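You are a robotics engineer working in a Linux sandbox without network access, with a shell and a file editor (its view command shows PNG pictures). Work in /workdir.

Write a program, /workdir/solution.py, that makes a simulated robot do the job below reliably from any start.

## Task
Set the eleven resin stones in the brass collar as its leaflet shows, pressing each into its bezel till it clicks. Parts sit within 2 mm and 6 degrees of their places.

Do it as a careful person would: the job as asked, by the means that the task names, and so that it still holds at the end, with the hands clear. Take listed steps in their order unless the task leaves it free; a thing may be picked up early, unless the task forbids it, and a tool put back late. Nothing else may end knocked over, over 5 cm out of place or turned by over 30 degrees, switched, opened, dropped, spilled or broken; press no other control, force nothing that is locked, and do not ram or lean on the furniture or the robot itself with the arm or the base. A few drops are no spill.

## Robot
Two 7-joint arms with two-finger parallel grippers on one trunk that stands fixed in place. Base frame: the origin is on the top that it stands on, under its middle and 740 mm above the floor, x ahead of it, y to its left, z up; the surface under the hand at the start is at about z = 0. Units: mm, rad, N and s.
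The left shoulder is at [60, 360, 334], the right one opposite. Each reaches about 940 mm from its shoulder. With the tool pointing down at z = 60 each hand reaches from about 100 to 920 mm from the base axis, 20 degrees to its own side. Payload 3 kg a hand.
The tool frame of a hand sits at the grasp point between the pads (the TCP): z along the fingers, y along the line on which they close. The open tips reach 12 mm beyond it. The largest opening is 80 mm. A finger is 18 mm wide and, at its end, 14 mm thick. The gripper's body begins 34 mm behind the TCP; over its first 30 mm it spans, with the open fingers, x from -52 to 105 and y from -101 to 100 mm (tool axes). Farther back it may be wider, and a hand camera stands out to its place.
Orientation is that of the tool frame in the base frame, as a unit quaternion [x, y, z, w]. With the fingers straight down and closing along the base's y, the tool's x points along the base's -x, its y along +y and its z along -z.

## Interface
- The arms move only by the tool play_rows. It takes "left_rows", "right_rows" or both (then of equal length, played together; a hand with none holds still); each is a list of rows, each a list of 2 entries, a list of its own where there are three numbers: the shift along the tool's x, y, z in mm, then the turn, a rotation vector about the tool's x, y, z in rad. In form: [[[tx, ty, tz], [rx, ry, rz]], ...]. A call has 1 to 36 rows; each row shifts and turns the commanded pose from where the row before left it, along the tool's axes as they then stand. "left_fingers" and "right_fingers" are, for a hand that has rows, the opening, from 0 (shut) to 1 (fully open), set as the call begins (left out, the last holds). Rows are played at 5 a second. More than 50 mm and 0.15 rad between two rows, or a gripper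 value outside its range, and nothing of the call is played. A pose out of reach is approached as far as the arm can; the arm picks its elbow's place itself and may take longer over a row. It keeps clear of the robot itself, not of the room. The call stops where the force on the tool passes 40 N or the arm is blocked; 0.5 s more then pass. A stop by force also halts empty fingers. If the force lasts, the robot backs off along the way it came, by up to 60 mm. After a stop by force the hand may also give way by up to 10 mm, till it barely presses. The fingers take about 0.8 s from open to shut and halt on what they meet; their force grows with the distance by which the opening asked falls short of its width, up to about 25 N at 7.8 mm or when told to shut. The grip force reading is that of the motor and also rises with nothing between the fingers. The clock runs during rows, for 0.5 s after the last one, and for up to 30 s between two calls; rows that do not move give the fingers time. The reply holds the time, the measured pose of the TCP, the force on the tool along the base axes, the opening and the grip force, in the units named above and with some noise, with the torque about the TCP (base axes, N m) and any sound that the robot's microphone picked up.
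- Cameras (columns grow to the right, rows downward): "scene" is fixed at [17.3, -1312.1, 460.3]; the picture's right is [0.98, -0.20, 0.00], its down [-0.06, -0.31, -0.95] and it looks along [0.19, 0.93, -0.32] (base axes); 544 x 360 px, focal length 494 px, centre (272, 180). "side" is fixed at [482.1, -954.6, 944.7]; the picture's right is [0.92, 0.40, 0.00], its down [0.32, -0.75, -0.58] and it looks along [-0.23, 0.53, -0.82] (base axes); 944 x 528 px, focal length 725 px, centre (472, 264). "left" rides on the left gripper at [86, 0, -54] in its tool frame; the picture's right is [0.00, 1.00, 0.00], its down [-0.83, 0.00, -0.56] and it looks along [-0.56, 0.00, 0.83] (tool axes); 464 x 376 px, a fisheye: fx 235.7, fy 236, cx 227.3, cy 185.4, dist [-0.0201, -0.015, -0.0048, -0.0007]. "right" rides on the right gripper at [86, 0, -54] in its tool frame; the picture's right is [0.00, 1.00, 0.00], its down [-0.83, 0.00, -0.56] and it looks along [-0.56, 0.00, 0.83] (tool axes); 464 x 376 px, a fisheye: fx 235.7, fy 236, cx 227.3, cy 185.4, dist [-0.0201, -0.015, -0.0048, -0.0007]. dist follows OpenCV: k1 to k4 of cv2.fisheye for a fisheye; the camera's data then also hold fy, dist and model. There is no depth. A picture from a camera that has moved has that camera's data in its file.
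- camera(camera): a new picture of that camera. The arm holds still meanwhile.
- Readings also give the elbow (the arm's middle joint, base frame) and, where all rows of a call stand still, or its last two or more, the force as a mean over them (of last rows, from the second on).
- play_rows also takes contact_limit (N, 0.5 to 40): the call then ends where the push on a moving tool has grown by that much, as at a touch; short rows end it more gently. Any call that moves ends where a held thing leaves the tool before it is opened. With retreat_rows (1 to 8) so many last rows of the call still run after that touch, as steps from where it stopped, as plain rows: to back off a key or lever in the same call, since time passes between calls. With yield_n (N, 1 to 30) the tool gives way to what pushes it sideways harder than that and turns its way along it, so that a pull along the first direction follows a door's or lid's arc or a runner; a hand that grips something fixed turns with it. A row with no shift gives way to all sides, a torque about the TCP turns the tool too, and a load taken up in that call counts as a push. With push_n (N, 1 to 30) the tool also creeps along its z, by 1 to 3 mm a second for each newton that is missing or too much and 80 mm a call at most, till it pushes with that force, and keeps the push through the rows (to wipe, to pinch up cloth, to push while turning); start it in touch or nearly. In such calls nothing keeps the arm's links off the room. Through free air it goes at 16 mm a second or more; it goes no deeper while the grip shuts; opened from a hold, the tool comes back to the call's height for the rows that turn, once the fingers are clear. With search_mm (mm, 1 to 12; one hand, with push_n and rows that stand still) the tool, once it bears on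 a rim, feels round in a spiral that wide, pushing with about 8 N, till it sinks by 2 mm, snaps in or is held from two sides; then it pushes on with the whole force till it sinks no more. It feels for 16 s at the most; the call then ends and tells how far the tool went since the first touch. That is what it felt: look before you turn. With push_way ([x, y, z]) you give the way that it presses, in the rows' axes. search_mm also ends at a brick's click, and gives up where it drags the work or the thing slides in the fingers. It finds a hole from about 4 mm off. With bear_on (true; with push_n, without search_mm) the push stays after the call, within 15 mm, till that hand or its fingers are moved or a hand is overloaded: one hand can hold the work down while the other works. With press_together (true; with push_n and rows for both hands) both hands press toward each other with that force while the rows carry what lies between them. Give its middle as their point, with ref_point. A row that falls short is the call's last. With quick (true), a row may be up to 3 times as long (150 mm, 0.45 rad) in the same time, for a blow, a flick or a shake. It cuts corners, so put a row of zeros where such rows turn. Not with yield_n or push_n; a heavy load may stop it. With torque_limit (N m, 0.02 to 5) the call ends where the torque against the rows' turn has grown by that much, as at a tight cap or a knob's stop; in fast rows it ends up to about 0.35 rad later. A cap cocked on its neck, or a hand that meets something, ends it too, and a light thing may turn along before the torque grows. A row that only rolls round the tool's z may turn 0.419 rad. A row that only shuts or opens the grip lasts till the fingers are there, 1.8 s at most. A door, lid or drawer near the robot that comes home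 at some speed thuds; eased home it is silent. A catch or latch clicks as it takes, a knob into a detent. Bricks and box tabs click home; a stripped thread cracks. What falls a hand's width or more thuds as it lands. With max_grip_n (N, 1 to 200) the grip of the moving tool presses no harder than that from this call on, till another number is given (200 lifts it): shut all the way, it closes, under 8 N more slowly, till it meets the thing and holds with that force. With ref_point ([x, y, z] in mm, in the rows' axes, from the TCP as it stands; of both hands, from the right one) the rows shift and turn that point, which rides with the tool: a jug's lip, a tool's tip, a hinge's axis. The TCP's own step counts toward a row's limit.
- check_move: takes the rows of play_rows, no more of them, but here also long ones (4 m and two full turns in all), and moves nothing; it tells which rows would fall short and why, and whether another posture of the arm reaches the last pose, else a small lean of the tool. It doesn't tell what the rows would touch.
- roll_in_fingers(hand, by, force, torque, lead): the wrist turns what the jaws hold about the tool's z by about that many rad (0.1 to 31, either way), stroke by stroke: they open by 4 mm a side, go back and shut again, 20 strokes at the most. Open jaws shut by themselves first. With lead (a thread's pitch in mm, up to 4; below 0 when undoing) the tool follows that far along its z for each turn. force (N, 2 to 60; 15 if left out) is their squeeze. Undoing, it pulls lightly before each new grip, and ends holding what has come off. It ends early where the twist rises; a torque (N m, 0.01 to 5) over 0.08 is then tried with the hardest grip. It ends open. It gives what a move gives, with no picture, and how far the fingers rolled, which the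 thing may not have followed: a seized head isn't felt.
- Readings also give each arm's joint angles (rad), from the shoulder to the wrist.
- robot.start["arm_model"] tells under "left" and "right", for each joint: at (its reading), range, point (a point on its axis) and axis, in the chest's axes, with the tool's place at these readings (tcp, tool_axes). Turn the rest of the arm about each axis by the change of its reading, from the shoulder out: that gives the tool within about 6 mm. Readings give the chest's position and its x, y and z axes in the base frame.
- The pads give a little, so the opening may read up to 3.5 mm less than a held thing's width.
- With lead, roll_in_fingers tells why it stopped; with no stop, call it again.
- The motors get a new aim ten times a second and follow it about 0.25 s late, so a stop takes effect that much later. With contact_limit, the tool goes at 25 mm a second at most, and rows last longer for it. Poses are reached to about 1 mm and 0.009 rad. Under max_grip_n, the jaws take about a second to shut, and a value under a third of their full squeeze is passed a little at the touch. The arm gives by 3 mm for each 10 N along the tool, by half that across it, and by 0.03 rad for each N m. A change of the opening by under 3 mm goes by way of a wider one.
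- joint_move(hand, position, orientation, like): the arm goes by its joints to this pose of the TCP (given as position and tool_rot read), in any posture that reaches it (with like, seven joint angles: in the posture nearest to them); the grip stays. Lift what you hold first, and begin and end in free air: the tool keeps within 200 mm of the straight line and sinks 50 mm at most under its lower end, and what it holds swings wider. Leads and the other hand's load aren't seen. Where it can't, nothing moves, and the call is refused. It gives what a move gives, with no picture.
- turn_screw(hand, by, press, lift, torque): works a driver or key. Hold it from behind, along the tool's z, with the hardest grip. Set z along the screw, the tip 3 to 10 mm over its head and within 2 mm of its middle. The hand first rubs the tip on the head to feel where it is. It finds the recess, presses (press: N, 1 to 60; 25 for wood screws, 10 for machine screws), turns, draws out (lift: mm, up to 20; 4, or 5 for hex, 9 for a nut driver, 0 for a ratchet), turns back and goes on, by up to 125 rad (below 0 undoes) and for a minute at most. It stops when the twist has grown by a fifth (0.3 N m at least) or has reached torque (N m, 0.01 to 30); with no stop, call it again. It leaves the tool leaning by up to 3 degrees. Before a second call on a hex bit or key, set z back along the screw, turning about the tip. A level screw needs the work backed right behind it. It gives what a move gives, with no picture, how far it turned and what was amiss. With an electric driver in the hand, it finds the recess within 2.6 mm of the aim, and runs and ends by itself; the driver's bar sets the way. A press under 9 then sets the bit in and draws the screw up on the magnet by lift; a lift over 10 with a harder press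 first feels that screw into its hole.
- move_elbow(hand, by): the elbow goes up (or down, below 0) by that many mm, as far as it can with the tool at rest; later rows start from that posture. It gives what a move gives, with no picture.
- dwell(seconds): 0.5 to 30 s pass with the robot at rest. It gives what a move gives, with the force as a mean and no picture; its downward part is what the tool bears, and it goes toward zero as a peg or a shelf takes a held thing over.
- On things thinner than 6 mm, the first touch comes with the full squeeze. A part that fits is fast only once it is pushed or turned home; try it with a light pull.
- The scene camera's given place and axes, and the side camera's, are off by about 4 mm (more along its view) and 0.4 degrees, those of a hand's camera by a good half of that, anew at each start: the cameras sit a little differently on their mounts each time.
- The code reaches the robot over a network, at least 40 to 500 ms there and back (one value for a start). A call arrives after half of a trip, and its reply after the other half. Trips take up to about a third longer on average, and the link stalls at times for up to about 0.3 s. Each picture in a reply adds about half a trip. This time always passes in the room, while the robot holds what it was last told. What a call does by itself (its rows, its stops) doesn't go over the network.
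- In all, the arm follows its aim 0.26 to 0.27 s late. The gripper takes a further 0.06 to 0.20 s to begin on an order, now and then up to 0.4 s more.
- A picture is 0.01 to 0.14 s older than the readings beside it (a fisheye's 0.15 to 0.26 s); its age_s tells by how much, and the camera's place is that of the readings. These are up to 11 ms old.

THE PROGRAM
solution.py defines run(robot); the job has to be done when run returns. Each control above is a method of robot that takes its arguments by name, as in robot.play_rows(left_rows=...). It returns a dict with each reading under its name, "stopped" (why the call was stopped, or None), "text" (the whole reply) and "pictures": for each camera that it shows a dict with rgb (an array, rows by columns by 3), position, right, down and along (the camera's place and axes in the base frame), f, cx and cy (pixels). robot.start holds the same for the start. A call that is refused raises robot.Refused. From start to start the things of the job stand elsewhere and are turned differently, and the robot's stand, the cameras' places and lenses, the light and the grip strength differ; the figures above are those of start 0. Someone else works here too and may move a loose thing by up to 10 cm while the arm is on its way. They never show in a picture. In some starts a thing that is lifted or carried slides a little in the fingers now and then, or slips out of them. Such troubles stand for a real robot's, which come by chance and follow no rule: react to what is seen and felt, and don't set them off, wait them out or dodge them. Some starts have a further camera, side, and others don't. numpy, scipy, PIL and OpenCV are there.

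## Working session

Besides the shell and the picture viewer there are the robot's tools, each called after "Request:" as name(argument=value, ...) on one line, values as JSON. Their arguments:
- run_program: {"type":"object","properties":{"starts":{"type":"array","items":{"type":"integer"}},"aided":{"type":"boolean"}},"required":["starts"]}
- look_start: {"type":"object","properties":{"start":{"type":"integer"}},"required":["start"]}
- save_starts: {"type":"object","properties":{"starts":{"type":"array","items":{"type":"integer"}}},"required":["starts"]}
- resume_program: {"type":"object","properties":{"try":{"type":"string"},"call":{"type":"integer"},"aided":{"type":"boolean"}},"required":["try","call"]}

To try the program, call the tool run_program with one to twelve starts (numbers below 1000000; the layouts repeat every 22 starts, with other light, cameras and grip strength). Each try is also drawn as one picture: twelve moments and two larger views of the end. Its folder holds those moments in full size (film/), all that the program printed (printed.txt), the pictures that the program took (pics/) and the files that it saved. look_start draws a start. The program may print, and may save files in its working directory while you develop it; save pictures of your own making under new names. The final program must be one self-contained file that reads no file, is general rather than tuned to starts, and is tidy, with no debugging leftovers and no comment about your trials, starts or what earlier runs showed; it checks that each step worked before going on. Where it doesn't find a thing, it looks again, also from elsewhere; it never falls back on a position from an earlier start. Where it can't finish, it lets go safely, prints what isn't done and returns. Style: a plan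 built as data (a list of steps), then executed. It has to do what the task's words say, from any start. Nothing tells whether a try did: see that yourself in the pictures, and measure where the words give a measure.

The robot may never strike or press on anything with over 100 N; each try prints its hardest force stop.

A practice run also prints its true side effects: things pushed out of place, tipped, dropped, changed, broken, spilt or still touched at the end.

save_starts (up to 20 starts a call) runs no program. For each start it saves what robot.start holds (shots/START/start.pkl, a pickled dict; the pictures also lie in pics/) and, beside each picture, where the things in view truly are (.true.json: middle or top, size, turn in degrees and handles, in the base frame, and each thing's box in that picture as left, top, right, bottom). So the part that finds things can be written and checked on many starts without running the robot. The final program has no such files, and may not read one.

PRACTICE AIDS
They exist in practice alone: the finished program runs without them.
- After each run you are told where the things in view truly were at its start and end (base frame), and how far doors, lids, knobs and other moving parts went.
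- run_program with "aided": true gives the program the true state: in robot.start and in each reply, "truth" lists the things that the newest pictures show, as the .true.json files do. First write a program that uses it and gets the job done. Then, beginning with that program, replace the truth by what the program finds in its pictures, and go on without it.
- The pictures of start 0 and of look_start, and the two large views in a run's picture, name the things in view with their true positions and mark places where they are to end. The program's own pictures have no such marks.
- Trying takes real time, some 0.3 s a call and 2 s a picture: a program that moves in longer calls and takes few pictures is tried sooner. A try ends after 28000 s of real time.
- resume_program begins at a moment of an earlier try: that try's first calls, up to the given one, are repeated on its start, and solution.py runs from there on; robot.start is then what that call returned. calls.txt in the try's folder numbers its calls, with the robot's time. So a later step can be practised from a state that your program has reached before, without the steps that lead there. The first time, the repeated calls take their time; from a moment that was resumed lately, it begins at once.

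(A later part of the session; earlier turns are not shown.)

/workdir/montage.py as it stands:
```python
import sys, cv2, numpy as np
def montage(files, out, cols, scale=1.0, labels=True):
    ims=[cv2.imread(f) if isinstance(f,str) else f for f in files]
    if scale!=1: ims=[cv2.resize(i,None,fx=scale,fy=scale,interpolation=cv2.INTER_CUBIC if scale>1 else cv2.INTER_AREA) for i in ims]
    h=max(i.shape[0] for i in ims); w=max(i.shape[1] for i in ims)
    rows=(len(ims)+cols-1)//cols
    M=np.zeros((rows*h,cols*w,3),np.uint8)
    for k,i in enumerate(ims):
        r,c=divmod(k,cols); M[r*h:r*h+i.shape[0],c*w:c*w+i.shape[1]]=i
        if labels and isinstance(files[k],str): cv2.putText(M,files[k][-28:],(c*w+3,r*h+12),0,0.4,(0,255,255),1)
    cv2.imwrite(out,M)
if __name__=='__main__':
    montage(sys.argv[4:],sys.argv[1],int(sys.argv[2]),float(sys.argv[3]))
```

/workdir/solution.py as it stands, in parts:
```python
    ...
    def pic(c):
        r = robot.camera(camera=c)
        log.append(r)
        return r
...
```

View /workdir/runs/003_start1/film.png

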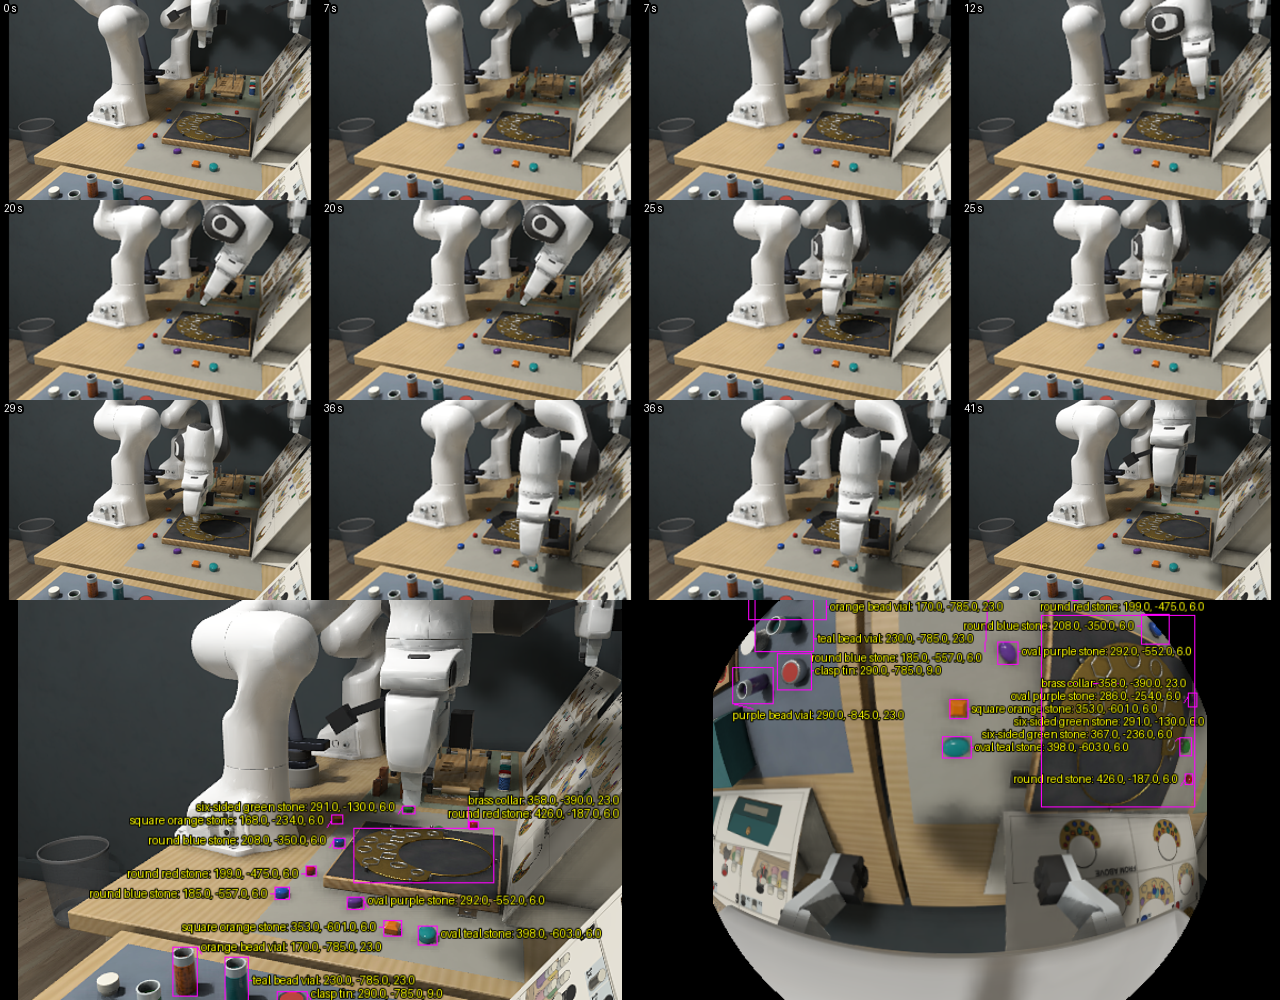

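```bash
cd /workdir; python3 - <<'EOF'
import pickle, cv2, numpy as np
from montage import montage
log=pickle.load(open('runs/003_start1/log.pkl','rb'))
ims=[r['pictures']['right']['rgb'][:,:,::-1].copy() for r in log if 'right' in r['pictures']]
montage([i[::-1,::-1] for i in ims[1:5]],'v/a.png',2,2)
montage(ims[5:11],'v/b.png',2,1.8)
for r in log: print(r.get('right_position'), r.get('right_tool_rot'), list(r.keys())[:5], [ (c,p['position'],p['age_s']) for c,p in r['pictures'].items()])
print(log[0]['truth'])
EOF
```

```text
None None ['stopped', 'text', 'taken', 'truth', 'pictures'] [('right', array([ 315.9, -390.3,  302.3]), 0.258)]
None None ['stopped', 'text', 'taken', 'truth', 'pictures'] [('right', array([ 349.6, -337.8,  255.1]), 0.234)]
None None ['stopped', 'text', 'taken', 'truth', 'pictures'] [('right', array([ 406.9, -270.9,  291.7]), 0.242)]
None None ['stopped', 'text', 'taken', 'truth', 'pictures'] [('right', array([ 409.8, -400.5,  288.9]), 0.247)]
None None ['stopped', 'text', 'taken', 'truth', 'pictures'] [('right', array([ 350.3, -397.2,  192.1]), 0.252)]
None None ['stopped', 'text', 'taken', 'truth', 'pictures'] [('right', array([ 270.9, -393.2,  204.9]), 0.238)]
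None None ['stopped', 'text', 'taken', 'truth', 'pictures'] [('right', array([ 256.8, -391.2,  134.1]), 0.234)]
None None ['stopped', 'text', 'taken', 'truth', 'pictures'] [('right', array([ 295.4, -387.6,  211.9]), 0.228)]
None None ['stopped', 'text', 'taken', 'truth', 'pictures'] [('right', array([ 265.4, -389.6,  158.2]), 0.243)]
None None ['stopped', 'text', 'taken', 'truth', 'pictures'] [('right', array([ 223.2, -389.8,  107.9]), 0.236)]
None None ['stopped', 'text', 'taken', 'truth', 'pictures'] [('right', array([ 225.8, -388.5,  106.4]), 0.251)]
None None ['stopped', 'text', 'taken', 'truth', 'pictures'] [('side', array([ -76.5, -971.9,  729. ]), 0.066)]
None None ['stopped', 'text', 'taken', 'truth', 'pictures'] [('scene', array([  465.6, -1200.5,   367.7]), 0.05)]
None None ['stopped', 'text', 'taken', 'truth', 'pictures'] [('right', array([ 310.4, -602. ,  207.7]), 0.245)]
None None ['stopped', 'text', 'taken', 'truth', 'pictures'] [('right', array([ 313. , -600.9,  104.7]), 0.257)]
None None ['stopped', 'text', 'taken', 'truth', 'pictures'] [('right', array([ 290.3, -601.2,   85.9]), 0.241)]
None None ['stopped', 'text', 'taken', 'truth', 'pictures'] [('right', array([ 295. , -606.5,  256. ]), 0.248)]
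[{'name': 'oval teal stone', 'centre': [398.0, -603.0, 6.0], 'size': [22.0, 30.0, 13.0], 'yaw': 8.0, 'tilt': 0, 'foot_top_z': [0.0, 13.0]}, {'name': 'square orange stone', 'centre': [168.0, -234.0, 6.0], 'size': [18.0, 18.0, 12.0], 'yaw': -56.0, 'tilt': 0, 'foot_top_z': [0.0, 12.0]}, {'name': 'square orange stone', 'centre': [353.0, -601.0, 6.0], 'size': [18.0, 18.0, 12.0], 'yaw': -92.0, 'tilt': 0, 'foot_top_z': [0.0, 12.0]}, {'name': 'oval purple stone', 'centre': [292.0, -552.0, 6.0], 'size': [16.0, 23.0, 13.0], 'yaw': -63.0, 'tilt': 0, 'foot_top_z': [0.0, 13.0]}, {'name': 'oval purple stone', 'centre': [286.0, -254.0, 6.0], 'size': [16.0, 23.0, 13.0], 'yaw': -161.0, 'tilt': 0, 'foot_top_z': [0.0, 13.0]}, {'name': 'round red stone', 'centre': [199.0, -475.0, 6.0], 'size': [16.0, 16.0, 13.0], 'yaw': -62.0, 'tilt': 0, 'foot_top_z': [0.0, 13.0]}, {'name': 'round red stone', 'centre': [426.0, -187.0, 6.0], 'size': [16.0, 16.0, 13.0], 'yaw': -80.0, 'tilt': 0, 'foot_top_z': [0.0, 13.0]}, {'name': 'round blue stone', 'centre': [208.0, -350.0, 6.0], 'size': [21.0, 21.0, 13.0], 'yaw': -101.0, 'tilt': 0, 'foot_top_z': [0.0, 13.0]}, {'name': 'round blue stone', 'centre': [185.0, -557.0, 6.0], 'size': [21.0, 21.0, 13.0], 'yaw': -56.0, 'tilt': 0, 'foot_top_z': [0.0, 13.0]}, {'name': 'six-sided green stone', 'centre': [367.0, -236.0, 6.0], 'size': [24.0, 21.0, 12.0], 'yaw': -71.0, 'tilt': 0, 'foot_top_z': [0.0, 12.0]}, {'name': 'six-sided green stone', 'centre': [291.0, -130.0, 6.0], 'size': [24.0, 21.0, 12.0], 'yaw': -38.0, 'tilt': 0, 'foot_top_z': [0.0, 12.0]}, {'name': 'brass collar', 'centre': [358.0, -390.0, 23.0], 'size': [214.0, 219.0, 7.0], 'yaw': -90.0, 'tilt': 0, 'foot_top_z': [19.0, 27.0]}, {'name': 'collar leaflet', 'centre': [591.0, -337.0, 133.0], 'size': [420.0, 193.0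, 265.0], 'yaw': -93.0, 'tilt': 0, 'foot_top_z': [0.0, 265.0]}, {'name': 'blue thread spool', 'centre': [475.0, 90.0, 18.0], 'size': [27.0, 27.0, 36.0], 'yaw': -90.0, 'tilt': 0, 'foot_top_z': [0.0, 36.0]}, {'name': 'loom leaflet', 'centre': [614.0, 205.0, 133.0], 'size': [420.0, 193.0, 265.0], 'yaw': -90.0, 'tilt': 0, 'foot_top_z': [0.0, 265.0]}, {'name': 'comb bar', 'centre': [365.0, -50.0, 10.0], 'size': [20.0, 104.0, 19.0], 'yaw': -90.0, 'tilt': 0, 'foot_top_z': [0.0, 19.0]}]
```

View /workdir/v/a.png

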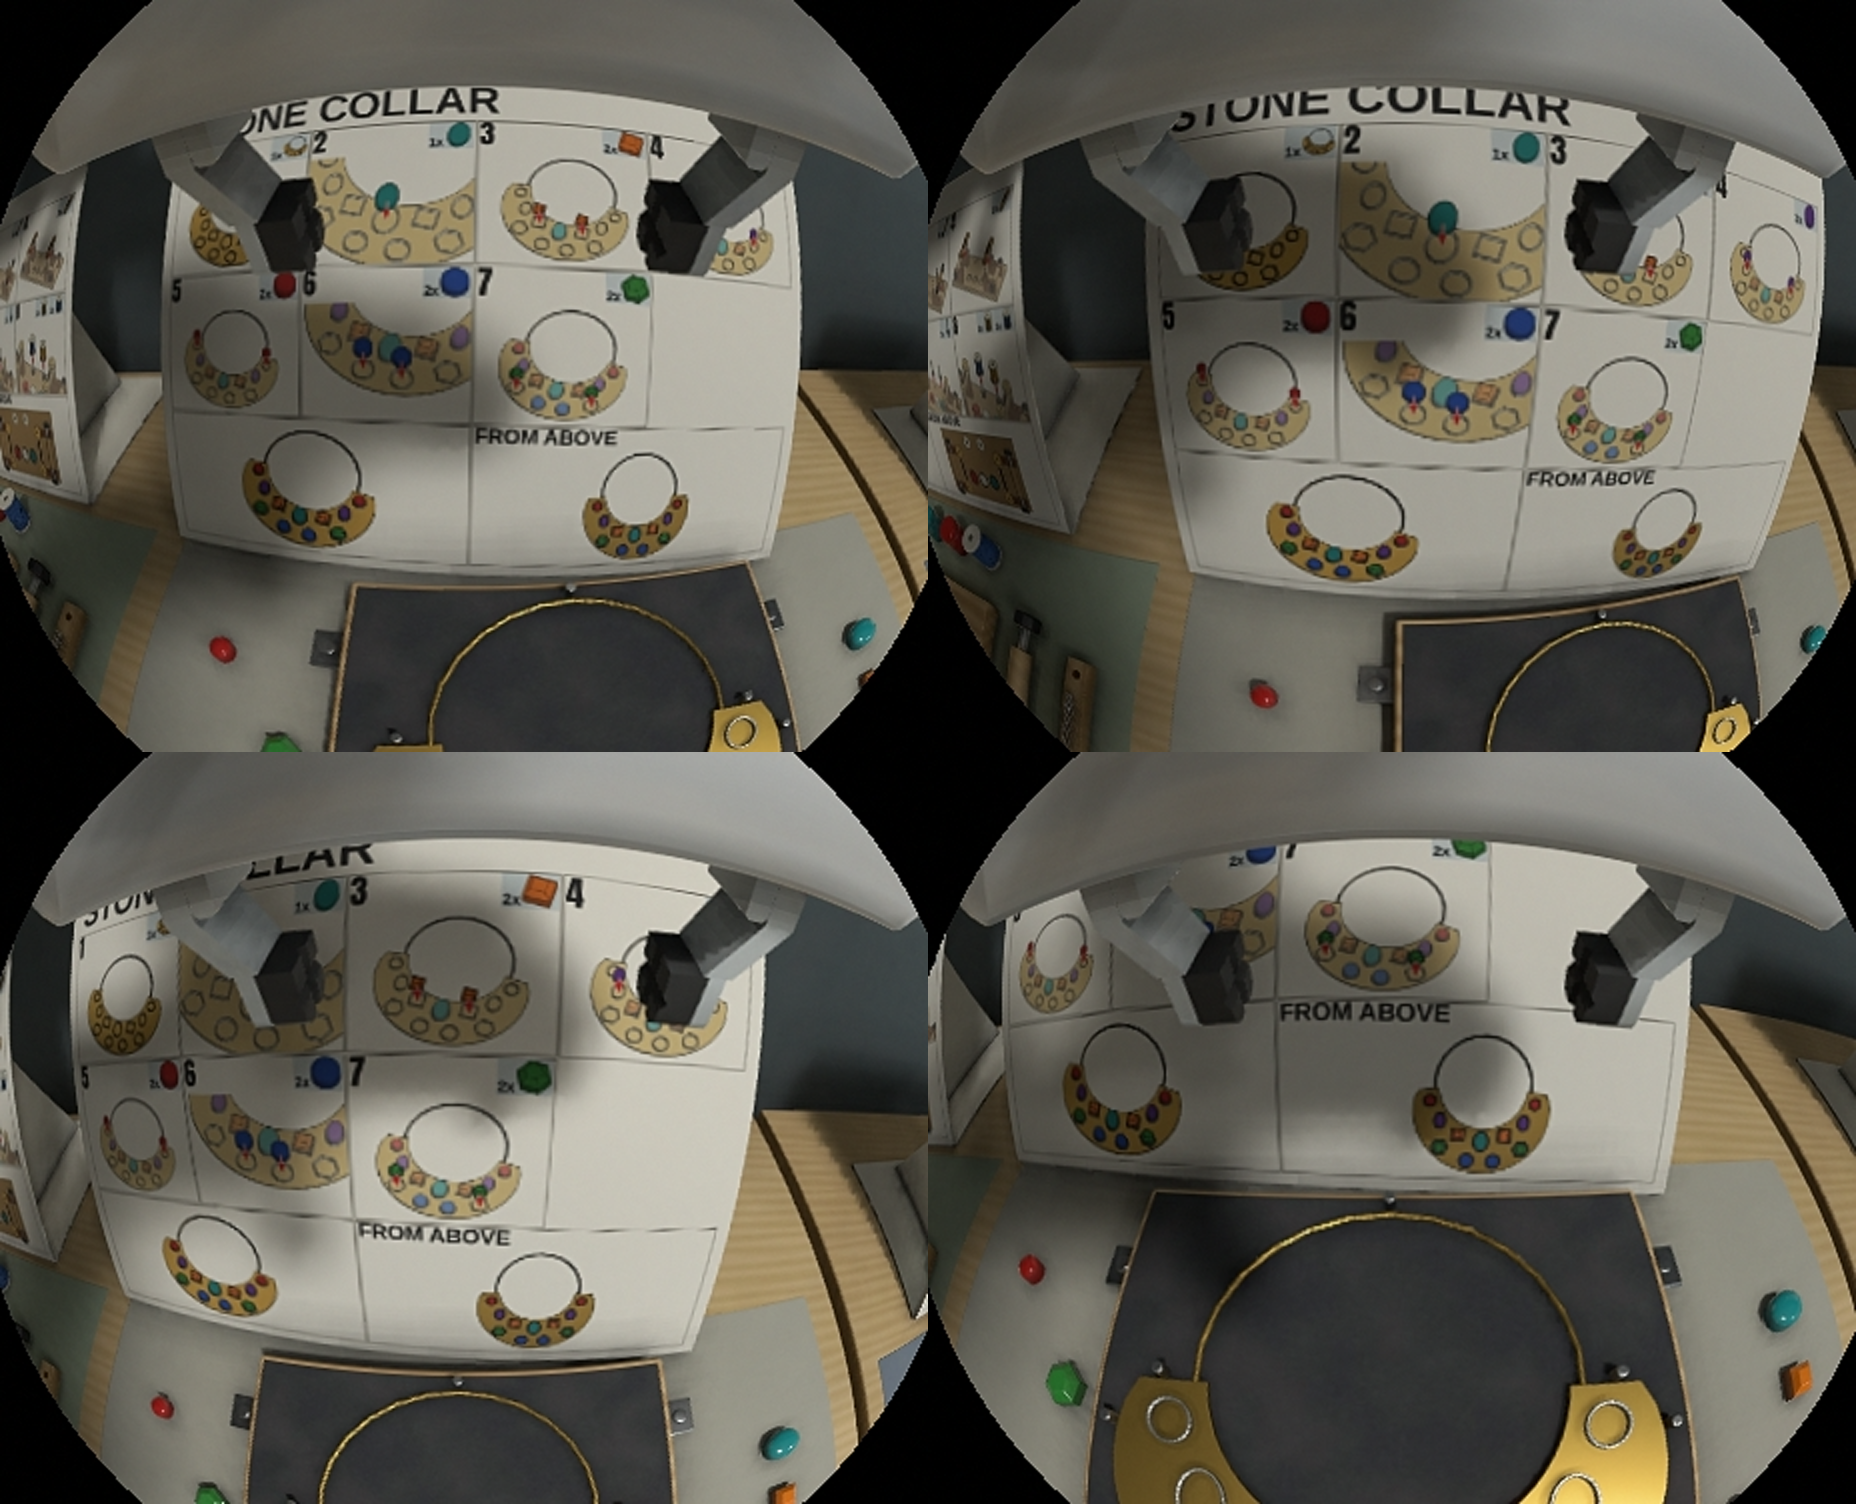

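View /workdir/v/b.png

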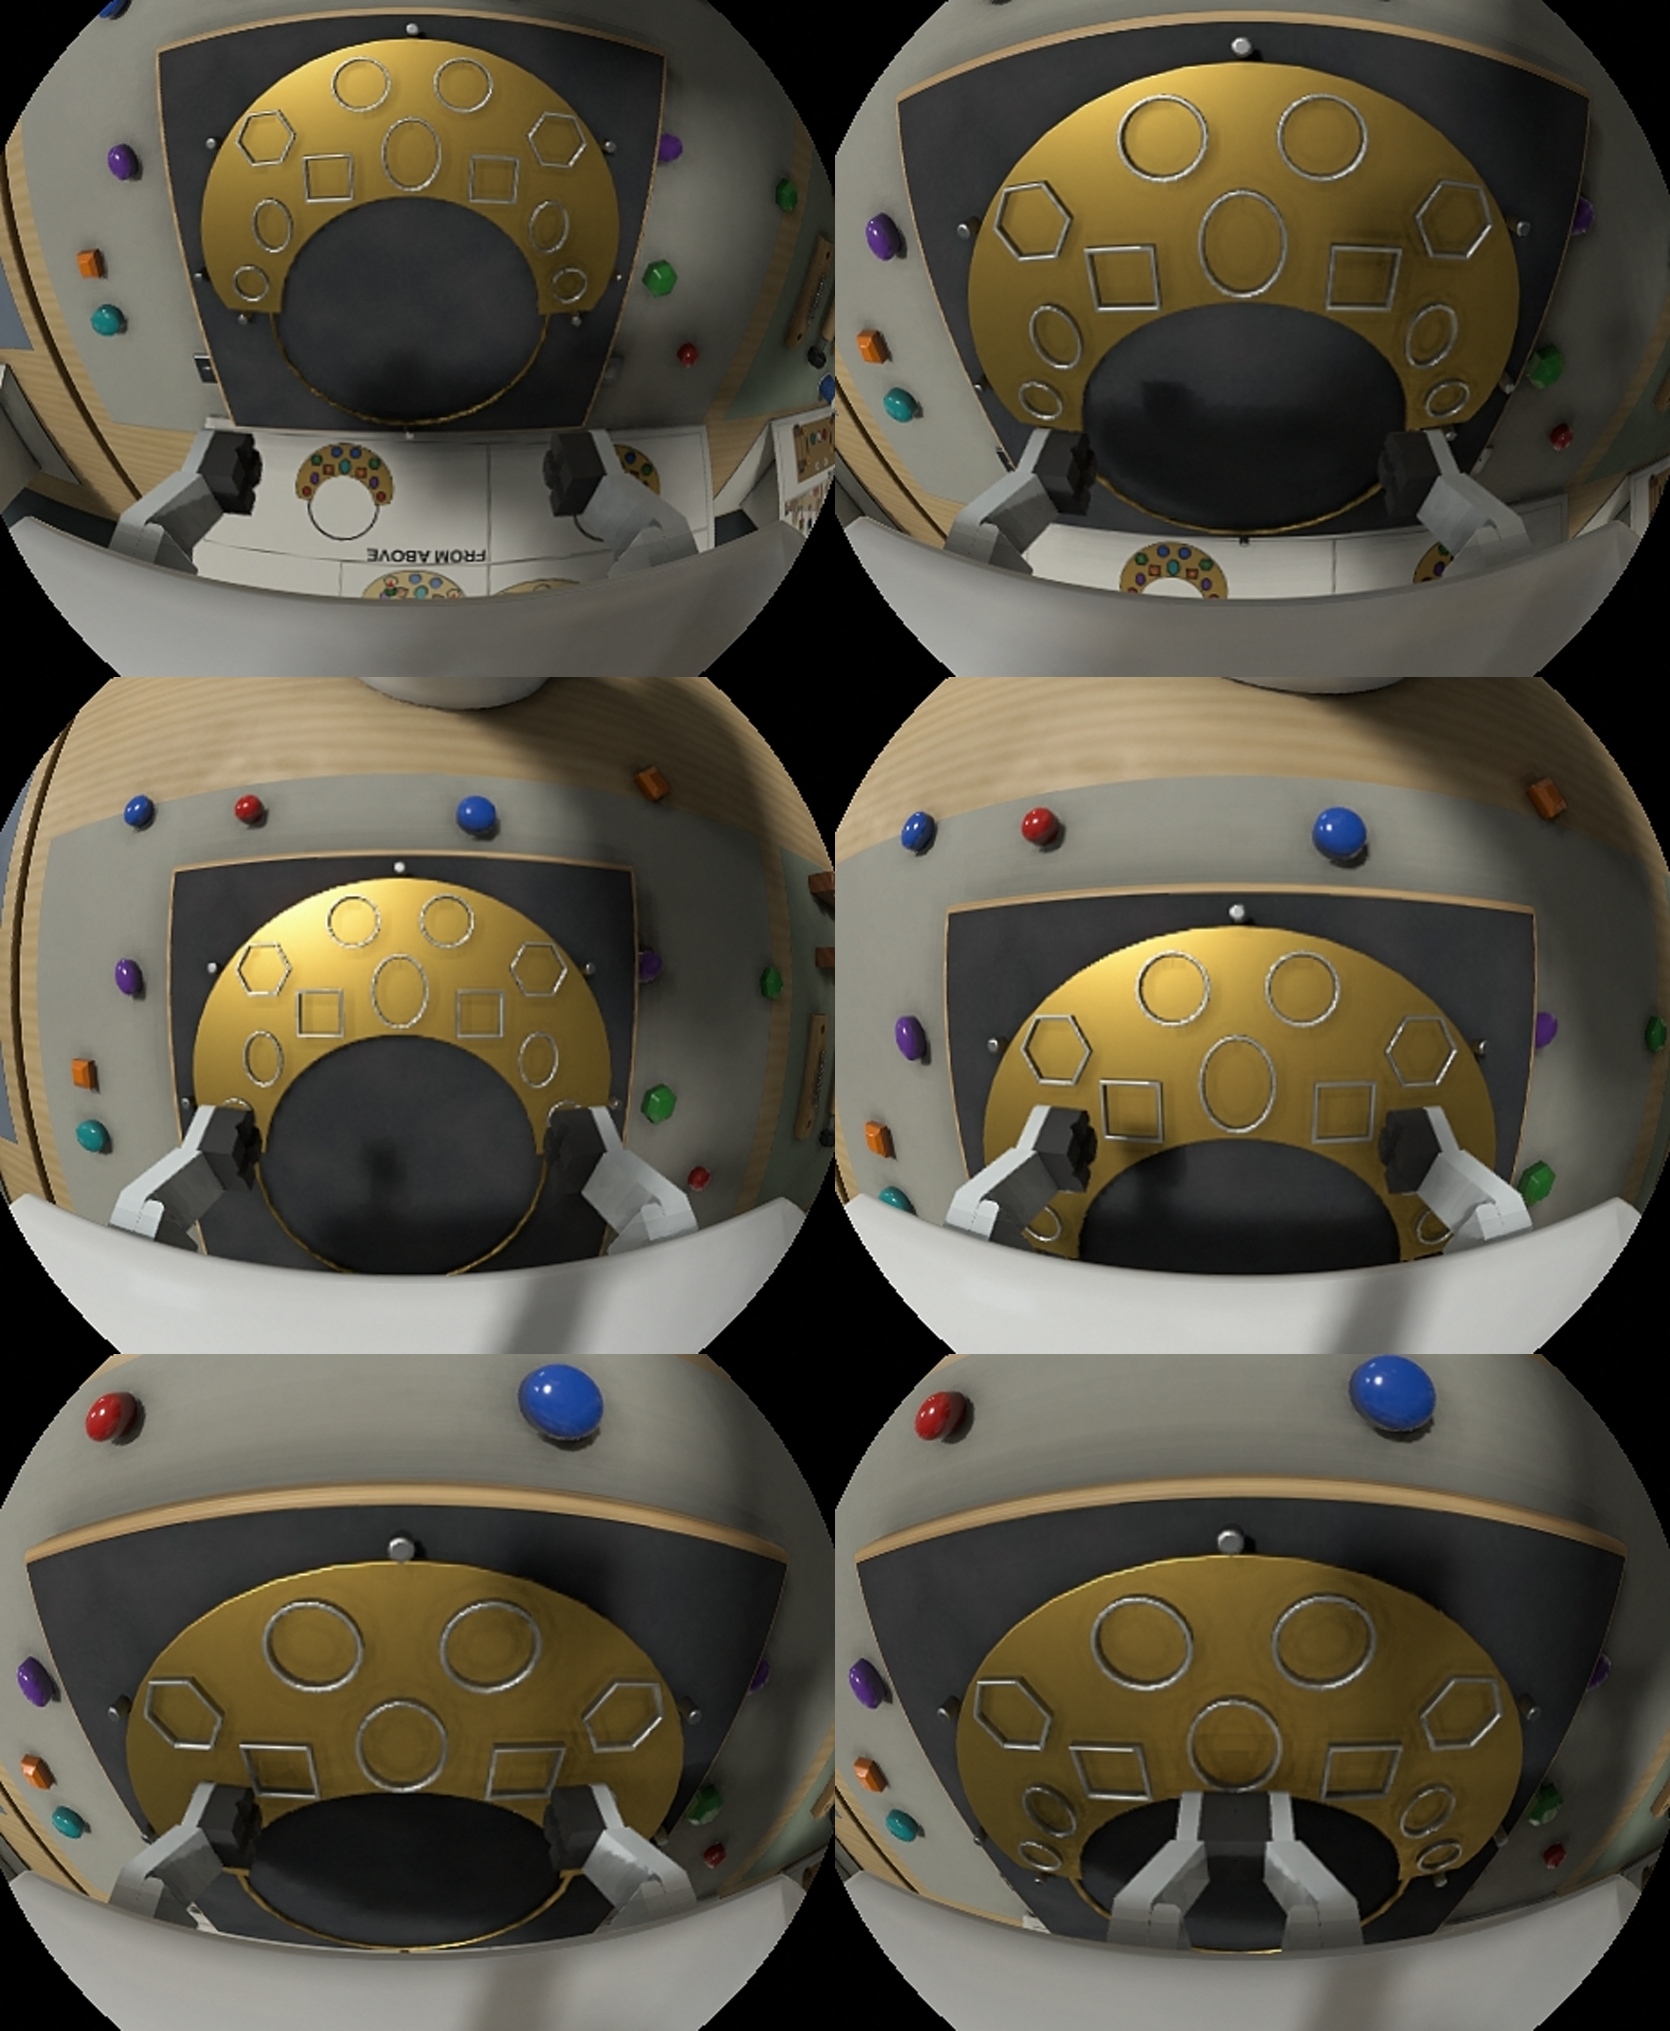

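```bash
cd /workdir; cat > lib0.py <<'EOF'
import numpy as np, cv2, json, glob, pickle
from scipy.spatial.transform import Rotation as Rot
def project(pic, P):
    P=np.asarray(P,float)
    M=np.array([pic['right'],pic['down'],pic['along']])
    c=(P-np.array(pic['position']))@M.T
    if pic.get('model')=='fisheye':
        r=np.hypot(c[...,0],c[...,1])+1e-9
        th=np.arctan2(r,c[...,2]); k=pic['dist']
        td=th*(1+k[0]*th**2+k[1]*th**4+k[2]*th**6+k[3]*th**8)
        return np.stack([pic['cx']+pic['f']*td*c[...,0]/r, pic['cy']+pic['fy']*td*c[...,1]/r],-1)
    return np.stack([pic['cx']+pic['f']*c[...,0]/c[...,2], pic['cy']+pic['f']*c[...,1]/c[...,2]],-1)
def rectify(pic, x0,x1,y0,y1,z,s):
    xs=x1-(np.arange(int((x1-x0)*s))+.5)/s; ys=y1-(np.arange(int((y1-y0)*s))+.5)/s
    X,Y=np.meshgrid(xs,ys,indexing='ij')
    uv=project(pic,np.stack([X,Y,np.full_like(X,z)],-1)).astype(np.float32)
    return cv2.remap(pic['rgb'],uv[...,0],uv[...,1],cv2.INTER_CUBIC)
def truth(i):
    t={}
    for f in glob.glob(f'shots/{i}/pics/*.true.json'):
        for th in json.load(open(f))['things']:
            t[(th['name'],tuple(th['centre']))]=th
    return list(t.values())
EOF
python3 - <<'EOF'
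from lib0 import *
im=np.full((700,1100,3),255,np.uint8)
def px(x,y): return (int((200-y)*1.1),int((620-x)*1.1))
col={'teal':(160,160,0),'orange':(0,128,255),'purple':(160,0,128),'red':(0,0,220),'blue':(220,0,0),'green':(0,160,0)}
cv2.circle(im,px(60,-360),66,(0,0,0),1)
for r in (150,200,250): cv2.circle(im,px(60,-360),int(r*1.1),(180,180,180),1)
cv2.circle(im,px(60,360),int(790*1.1),(180,180,255),1)
for i in range(22):
    s=pickle.load(open(f'shots/{i}/start.pkl','rb'))
    T=truth(i)
    st=[t for t in T if t['name'].endswith('stone')]
    ym=np.mean([t['centre'][1] for t in st])
    sh= ym>-290
    print(i,len(st),round(ym),[ (t['centre'],t['yaw']) for t in T if t['name'] in('brass collar','collar leaflet')], s['right_position'], [ (t['name'].split()[1],t['centre'][:2],round(np.hypot(t['centre'][0]-60,t['centre'][1]+360)),round(np.hypot(t['centre'][0]-60,t['centre'][1]-360))) for t in st if np.hypot(t['centre'][0]-60,t['centre'][1]+360)<200])
    for t in st:
        cv2.circle(im,px(*t['centre'][:2]),5,col[t['name'].split()[1]],1 if sh else -1)
cv2.rectangle(im,px(238,-270),px(478,-510),(0,0,0),1)
cv2.imwrite('v/a.png',im)
log=pickle.load(open('runs/003_start1/log.pkl','rb'))
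pics=[r['pictures']['right'] for r in log if 'right' in r['pictures']]
from montage import montage
montage([rectify(pics[k],230,400,-510,-270,26,3)[:,:,::-1] for k in (5,6,7,8)],'v/b.png',2)
EOF
```

```text
0 11 -365 [] [68.8, -779.5, 332.6] [('orange', [194.0, -284.0], 154, 658), ('red', [198.0, -438.0], 159, 810)]
1 11 -380 [([358.0, -390.0, 23.0], -90.0), ([591.0, -337.0, 133.0], -93.0)] [335.8, -437.3, 292.5] [('orange', [168.0, -234.0], 166, 604), ('red', [199.0, -475.0], 180, 846), ('blue', [208.0, -350.0], 148, 725)]
2 11 -360 [] [363.0, -448.1, 357.0] [('orange', [138.0, -252.0], 133, 617)]
3 11 -172 [([586.0, -169.0, 133.0], -91.0)] [405.8, -524.3, 304.5] [('orange', [170.0, -250.0], 156, 620), ('red', [167.0, -350.0], 107, 718), ('blue', [195.0, -294.0], 150, 668)]
4 11 -178 [([587.0, -249.0, 133.0], -89.0)] [345.6, -523.0, 273.7] [('red', [162.0, -257.0], 145, 625)]
5 11 -375 [([358.0, -390.0, 23.0], -90.0), ([597.0, -374.0, 133.0], -87.0)] [409.5, -532.7, 285.7] [('purple', [161.0, -197.0], 192, 566), ('blue', [156.0, -248.0], 148, 616)]
6 11 -387 [] [69.0, -779.9, 298.7] [('orange', [147.0, -230.0], 156, 596), ('blue', [180.0, -349.0], 121, 719)]
7 11 -387 [] [69.0, -779.6, 362.1] [('orange', [135.0, -258.0], 127, 623), ('blue', [216.0, -257.0], 187, 636)]
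8 11 -386 [] [69.1, -779.6, 268.5] [('orange', [148.0, -276.0], 122, 642), ('red', [214.0, -462.0], 185, 836), ('blue', [185.0, -333.0], 128, 704)]
9 11 -390 [] [420.8, -523.6, 343.7] [('orange', [180.0, -284.0], 142, 655), ('purple', [168.0, -203.0], 191, 573), ('blue', [216.0, -326.0], 160, 704)]
10 11 -369 [([592.0, -439.0, 133.0], -89.0), ([358.0, -390.0, 23.0], -90.0)] [450.0, -521.7, 361.8] [('purple', [154.0, -223.0], 166, 591)]
11 11 -360 [([358.0, -390.0, 23.0], -90.0), ([592.0, -382.0, 133.0], -89.0)] [351.2, -432.7, 286.5] [('green', [160.0, -215.0], 176, 584)]
12 11 -383 [] [69.1, -779.6, 285.4] [('orange', [177.0, -351.0], 117, 721), ('purple', [116.0, -207.0], 163, 570)]
13 11 -356 [([600.0, -352.0, 133.0], -93.0), ([358.0, -390.0, 23.0], -90.0)] [437.9, -495.3, 337.9] [('orange', [177.0, -517.0], 196, 885), ('red', [148.0, -433.0], 114, 798), ('green', [172.0, -227.0], 174, 598)]
14 11 -369 [([358.0, -390.0, 23.0], -90.0), ([603.0, -412.0, 133.0], -92.0)] [338.8, -513.6, 266.4] [('orange', [156.0, -206.0], 181, 574), ('green', [178.0, -247.0], 163, 618)]
15 11 -387 [] [68.9, -779.7, 287.8] [('orange', [141.0, -225.0], 157, 591), ('blue', [167.0, -337.0], 109, 705)]
16 11 -355 [([605.0, -387.0, 133.0], -91.0), ([358.0, -390.0, 23.0], -90.0)] [403.9, -529.1, 328.5] []
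17 11 -373 [] [69.1, -779.9, 268.0] [('blue', [218.0, -279.0], 178, 658)]
18 11 -171 [([602.0, -262.0, 133.0], -90.0)] [336.4, -437.3, 322.2] [('orange', [195.0, -320.0], 141, 693), ('red', [180.0, -277.0], 146, 648)]
19 11 -176 [([602.0, -175.0, 133.0], -87.0), ([358.0, -190.0, 23.0], -90.0)] [431.7, -515.8, 320.3] [('red', [107.0, -257.0], 113, 619), ('blue', [182.0, -284.0], 144, 655)]
20 11 -169 [([598.0, -201.0, 133.0], -91.0), ([358.0, -190.0, 23.0], -90.0)] [369.0, -428.7, 259.7] [('orange', [171.0, -270.0], 143, 640), ('red', [224.0, -338.0], 165, 717)]
21 11 -365 [([595.0, -411.0, 133.0], -94.0), ([358.0, -390.0, 23.0], -90.0)] [386.6, -426.6, 342.0] []
```

View /workdir/v/a.png

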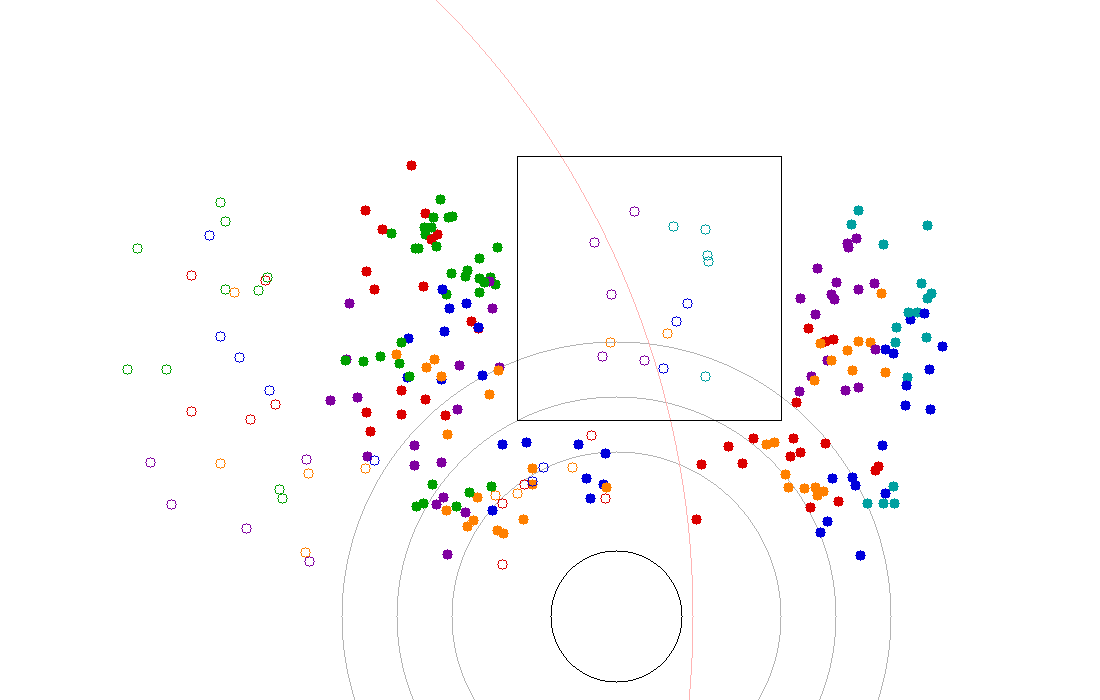

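View /workdir/v/b.png

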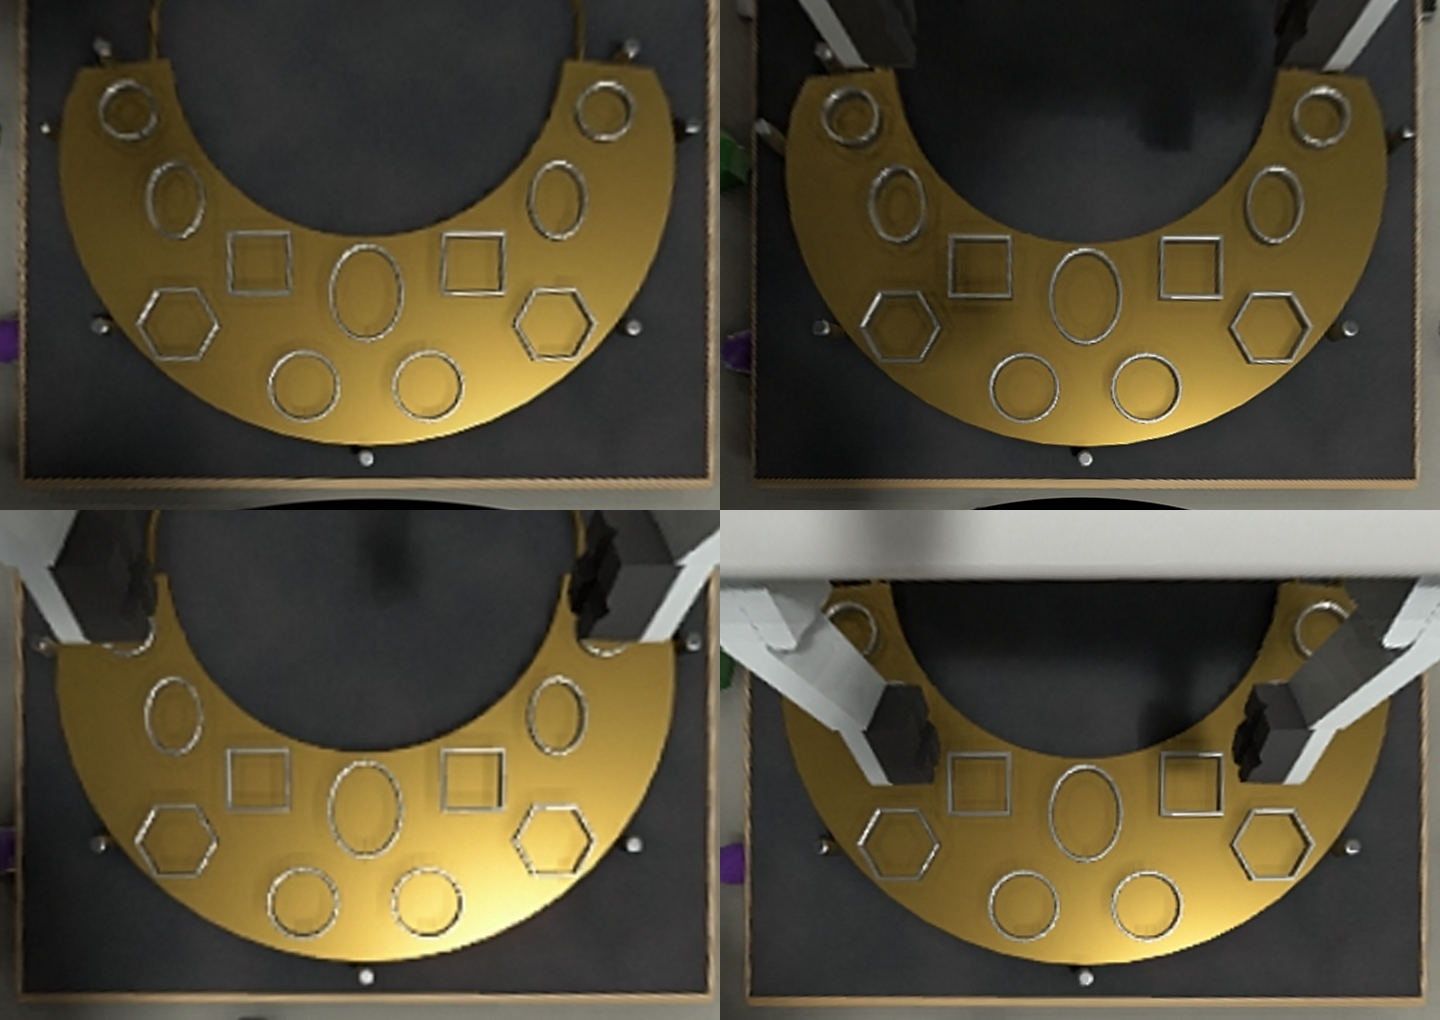

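```bash
cd /workdir; cat > solution.py <<'EOF'
import numpy as np, pickle, time
from scipy.spatial.transform import Rotation as Rot

def down(yaw=0.0, pitch=0.0):
    return (Rot.from_euler('z', yaw, degrees=True)*Rot.from_quat([0,1,0,0])*Rot.from_euler('y', pitch, degrees=True))

def run(robot):
    st = dict(robot.start)
    log = []
    cmd = {h:(np.array(st[h+'_position']), Rot.from_quat(st[h+'_tool_rot'])) for h in ('left','right')}
    def show(h, r, tag=''):
        p,R = cmd[h]
        print(tag, 't', r['clock'], 'err', np.round(np.array(r[h+'_position'])-p,1), np.round(np.degrees((Rot.from_quat(r[h+'_tool_rot'])*R.inv()).as_rotvec()),2), r[h+'_joint angles'], r['stopped'])
        log.append({k:v for k,v in r.items() if k!='pictures'})
    def go(h, p, R, **kw):
        p0, R0 = cmd[h]
        p = np.array(p, float)
        rv = (R0.inv()*R).as_rotvec()
        n = int(max(1, np.ceil(np.linalg.norm(p-p0)/40), np.ceil(np.linalg.norm(rv)/0.13)))
        rows = []
        Rc = R0
        for i in range(n):
            rows.append([list(Rc.inv().apply((p-p0)/n)), list(rv/n)])
            Rc = Rc*Rot.from_rotvec(rv/n)
        r = robot.play_rows(**{h+'_rows': rows}, **kw)
        st.update(r); cmd[h]=(p,R)
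        show(h, r, f'go {p}')
        return r
    def hold(h):
        for i in range(2):
            r = robot.play_rows(**{h+'_rows': [[[0,0,0],[0,0,0]]]}); show(h, r, '   zero')
        r = robot.dwell(seconds=1.0); show(h, r, '   dwell')
    go('right', [400,-390,250], down(0, 0)); hold('right')
    go('right', [400,-500,150], down(30, 0)); hold('right')
    go('right', [400.5,-500,150], down(30, 0)); hold('right')
    go('right', [401,-500,150], down(30, 0)); hold('right')
    go('right', [350,-450,150], down(0, 0)); hold('right')
    def check(h, p, R):
        p0,R0 = cmd[h]
        r = robot.check_move(**{h+'_rows': [[list(R0.inv().apply(np.array(p)-p0)), list((R0.inv()*R).as_rotvec())]]})
        return r
    r = check('right',[350,-450,100],down()); print(r)
    for rad in (105,120,140,170,210):
        for yaw in (0,45,90,135,179):
            r = check('right',[60+rad,-360,15],down(yaw)); print('R',rad,yaw,0,r['text'])
    for rad in (105,120,140):
        for pitch in (20,35,50):
            r = check('right',[60+rad,-360,15],down(0,pitch)); print('R',rad,0,pitch,r['text'])
    pickle.dump(log, open('log.pkl','wb'))
EOF
```

```text
(no output)
```

Request:
run_program(starts=[1])

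```text
start 1: the program ran to its end; ended at 45 s after 55 calls; force stops 0; side effects: none; picture: runs/004_start1/film.png
truly, at the start (base frame, mm): oval teal stone middle [398.0, -603.0, 6.0], turned 8.0 degrees; square orange stone middle [168.0, -234.0, 6.0], turned -56.0 degrees; square orange stone middle [353.0, -601.0, 6.0], turned -92.0 degrees; oval purple stone middle [292.0, -552.0, 6.0], turned -63.0 degrees; oval purple stone middle [286.0, -254.0, 6.0], turned -161.0 degrees; round red stone middle [199.0, -475.0, 6.0], turned -62.0 degrees; round red stone middle [426.0, -187.0, 6.0], turned -80.0 degrees; round blue stone middle [208.0, -350.0, 6.0], turned -101.0 degrees; round blue stone middle [185.0, -557.0, 6.0], turned -56.0 degrees; six-sided green stone middle [367.0, -236.0, 6.0], turned -71.0 degrees; six-sided green stone middle [291.0, -130.0, 6.0], turned -38.0 degrees; brass collar middle [358.0, -390.0, 23.0], turned -90.0 degrees; collar leaflet middle [591.0, -337.0, 133.0], turned -93.0 degrees; blue thread spool middle [475.0, 90.0, 18.0], turned -90.0 degrees; loom leaflet middle [614.0, 205.0, 133.0], turned -90.0 degrees; comb bar middle [365.0, -50.0, 10.0], turned -90.0 degrees
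truly, at the end (base frame, mm): oval teal stone middle [398.0, -603.0, 6.0], turned 8.0 degrees; square orange stone middle [168.0, -234.0, 6.0], turned -56.0 degrees; square orange stone middle [353.0, -601.0, 6.0], turned -92.0 degrees; oval purple stone middle [292.0, -552.0, 6.0], turned -63.0 degrees; oval purple stone middle [286.0, -254.0, 6.0], turned -161.0 degrees; round red stone middle [199.0, -475.0, 6.0], turned -62.0 degrees; round red stone middle [426.0, -187.0, 6.0], turned -80.0 degrees; round blue stone middle [208.0, -350.0, 6.0], turned -101.0 degrees; round blue stone middle [185.0, -557.0, 6.0], turned -56.0 degrees; six-sided green stone middle [367.0, -236.0, 6.0], turned -71.0 degrees; six-sided green stone middle [291.0, -130.0, 6.0], turned -38.0 degrees; brass collar middle [358.0, -390.0, 23.0], turned -90.0 degrees; collar leaflet middle [591.0, -337.0, 133.0], turned -93.0 degrees; blue thread spool middle [475.0, 90.0, 18.0], turned -90.0 degrees; clasp tin middle [290.0, -785.0, 9.0], turned -90.0 degrees; loom leaflet middle [614.0, 205.0, 133.0], turned -90.0 degrees
r); short by 134.0 mm and 2.059 rad; another posture of the arm reaches the last pose)
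R 210 0 0 right hand would fall short: row 1 (row 1: the arm would meet the robot's body; short by 4.0 mm and 0.0 rad; no clear posture reaches the last pose from here; it does with the tool turned by [-0.192, 0.192, 0.0] rad about the base axes)
R 210 45 0 every row is in reach
R 210 90 0 every row is in reach
R 210 135 0 every row is in reach
R 210 179 0 right hand would fall short: row 1 (row 1: joint 4, 7 at its end (1 is at the shoulder); short by 33.0 mm and 0.593 rad; another posture of the arm reaches the last pose)
R 105 0 20 right hand would fall short: row 1 (row 1: the arm would meet the robot's body; short by 165.0 mm and 0.227 rad; no clear posture reaches the last pose from here)
R 105 0 35 right hand would fall short: row 1 (row 1: the arm would meet the robot's body; short by 86.0 mm and 0.209 rad; no clear posture reaches the last pose from here; it does with the tool turned by [0.0, 0.524, 0.0] rad about the base axes)
R 105 0 50 right hand would fall short: row 1 (row 1: the arm would meet the robot's body; short by 51.0 mm and 0.175 rad; no clear posture reaches the last pose from here; it does with the tool turned by [0.0, 0.262, 0.0] rad about the base axes)
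R 120 0 20 right hand would fall short: row 1 (row 1: the arm would meet the robot's body; short by 147.0 mm and 0.227 rad; no clear posture reaches the last pose from here)
R 120 0 35 right hand would fall short: row 1 (row 1: the arm would meet the robot's body; short by 67.0 mm and 0.175 rad; no clear posture reaches the last pose from here; it does with the tool turned by [-0.297, 0.367, 0.209] rad about the base axes)
R 120 0 50 right hand would fall short: row 1 (row 1: the arm would meet the robot's body; short by 17.0 mm and 0.07 rad; no clear posture reaches the last pose from here; it does with the tool turned by [-0.122, 0.192, 0.14] rad about the base axes)
R 140 0 20 right hand would fall short: row 1 (row 1: the arm would meet the robot's body; short by 119.0 mm and 0.192 rad; no clear posture reaches the last pose from here; it does with the tool turned by [0.0, 0.524, 0.0] rad about the base axes)
R 140 0 35 right hand would fall short: row 1 (row 1: the arm would meet the robot's body; short by 33.0 mm and 0.087 rad; no clear posture reaches the last pose from here; it does with the tool turned by [-0.157, 0.192, 0.105] rad about the base axes)
R 140 0 50 every row is in reach
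```

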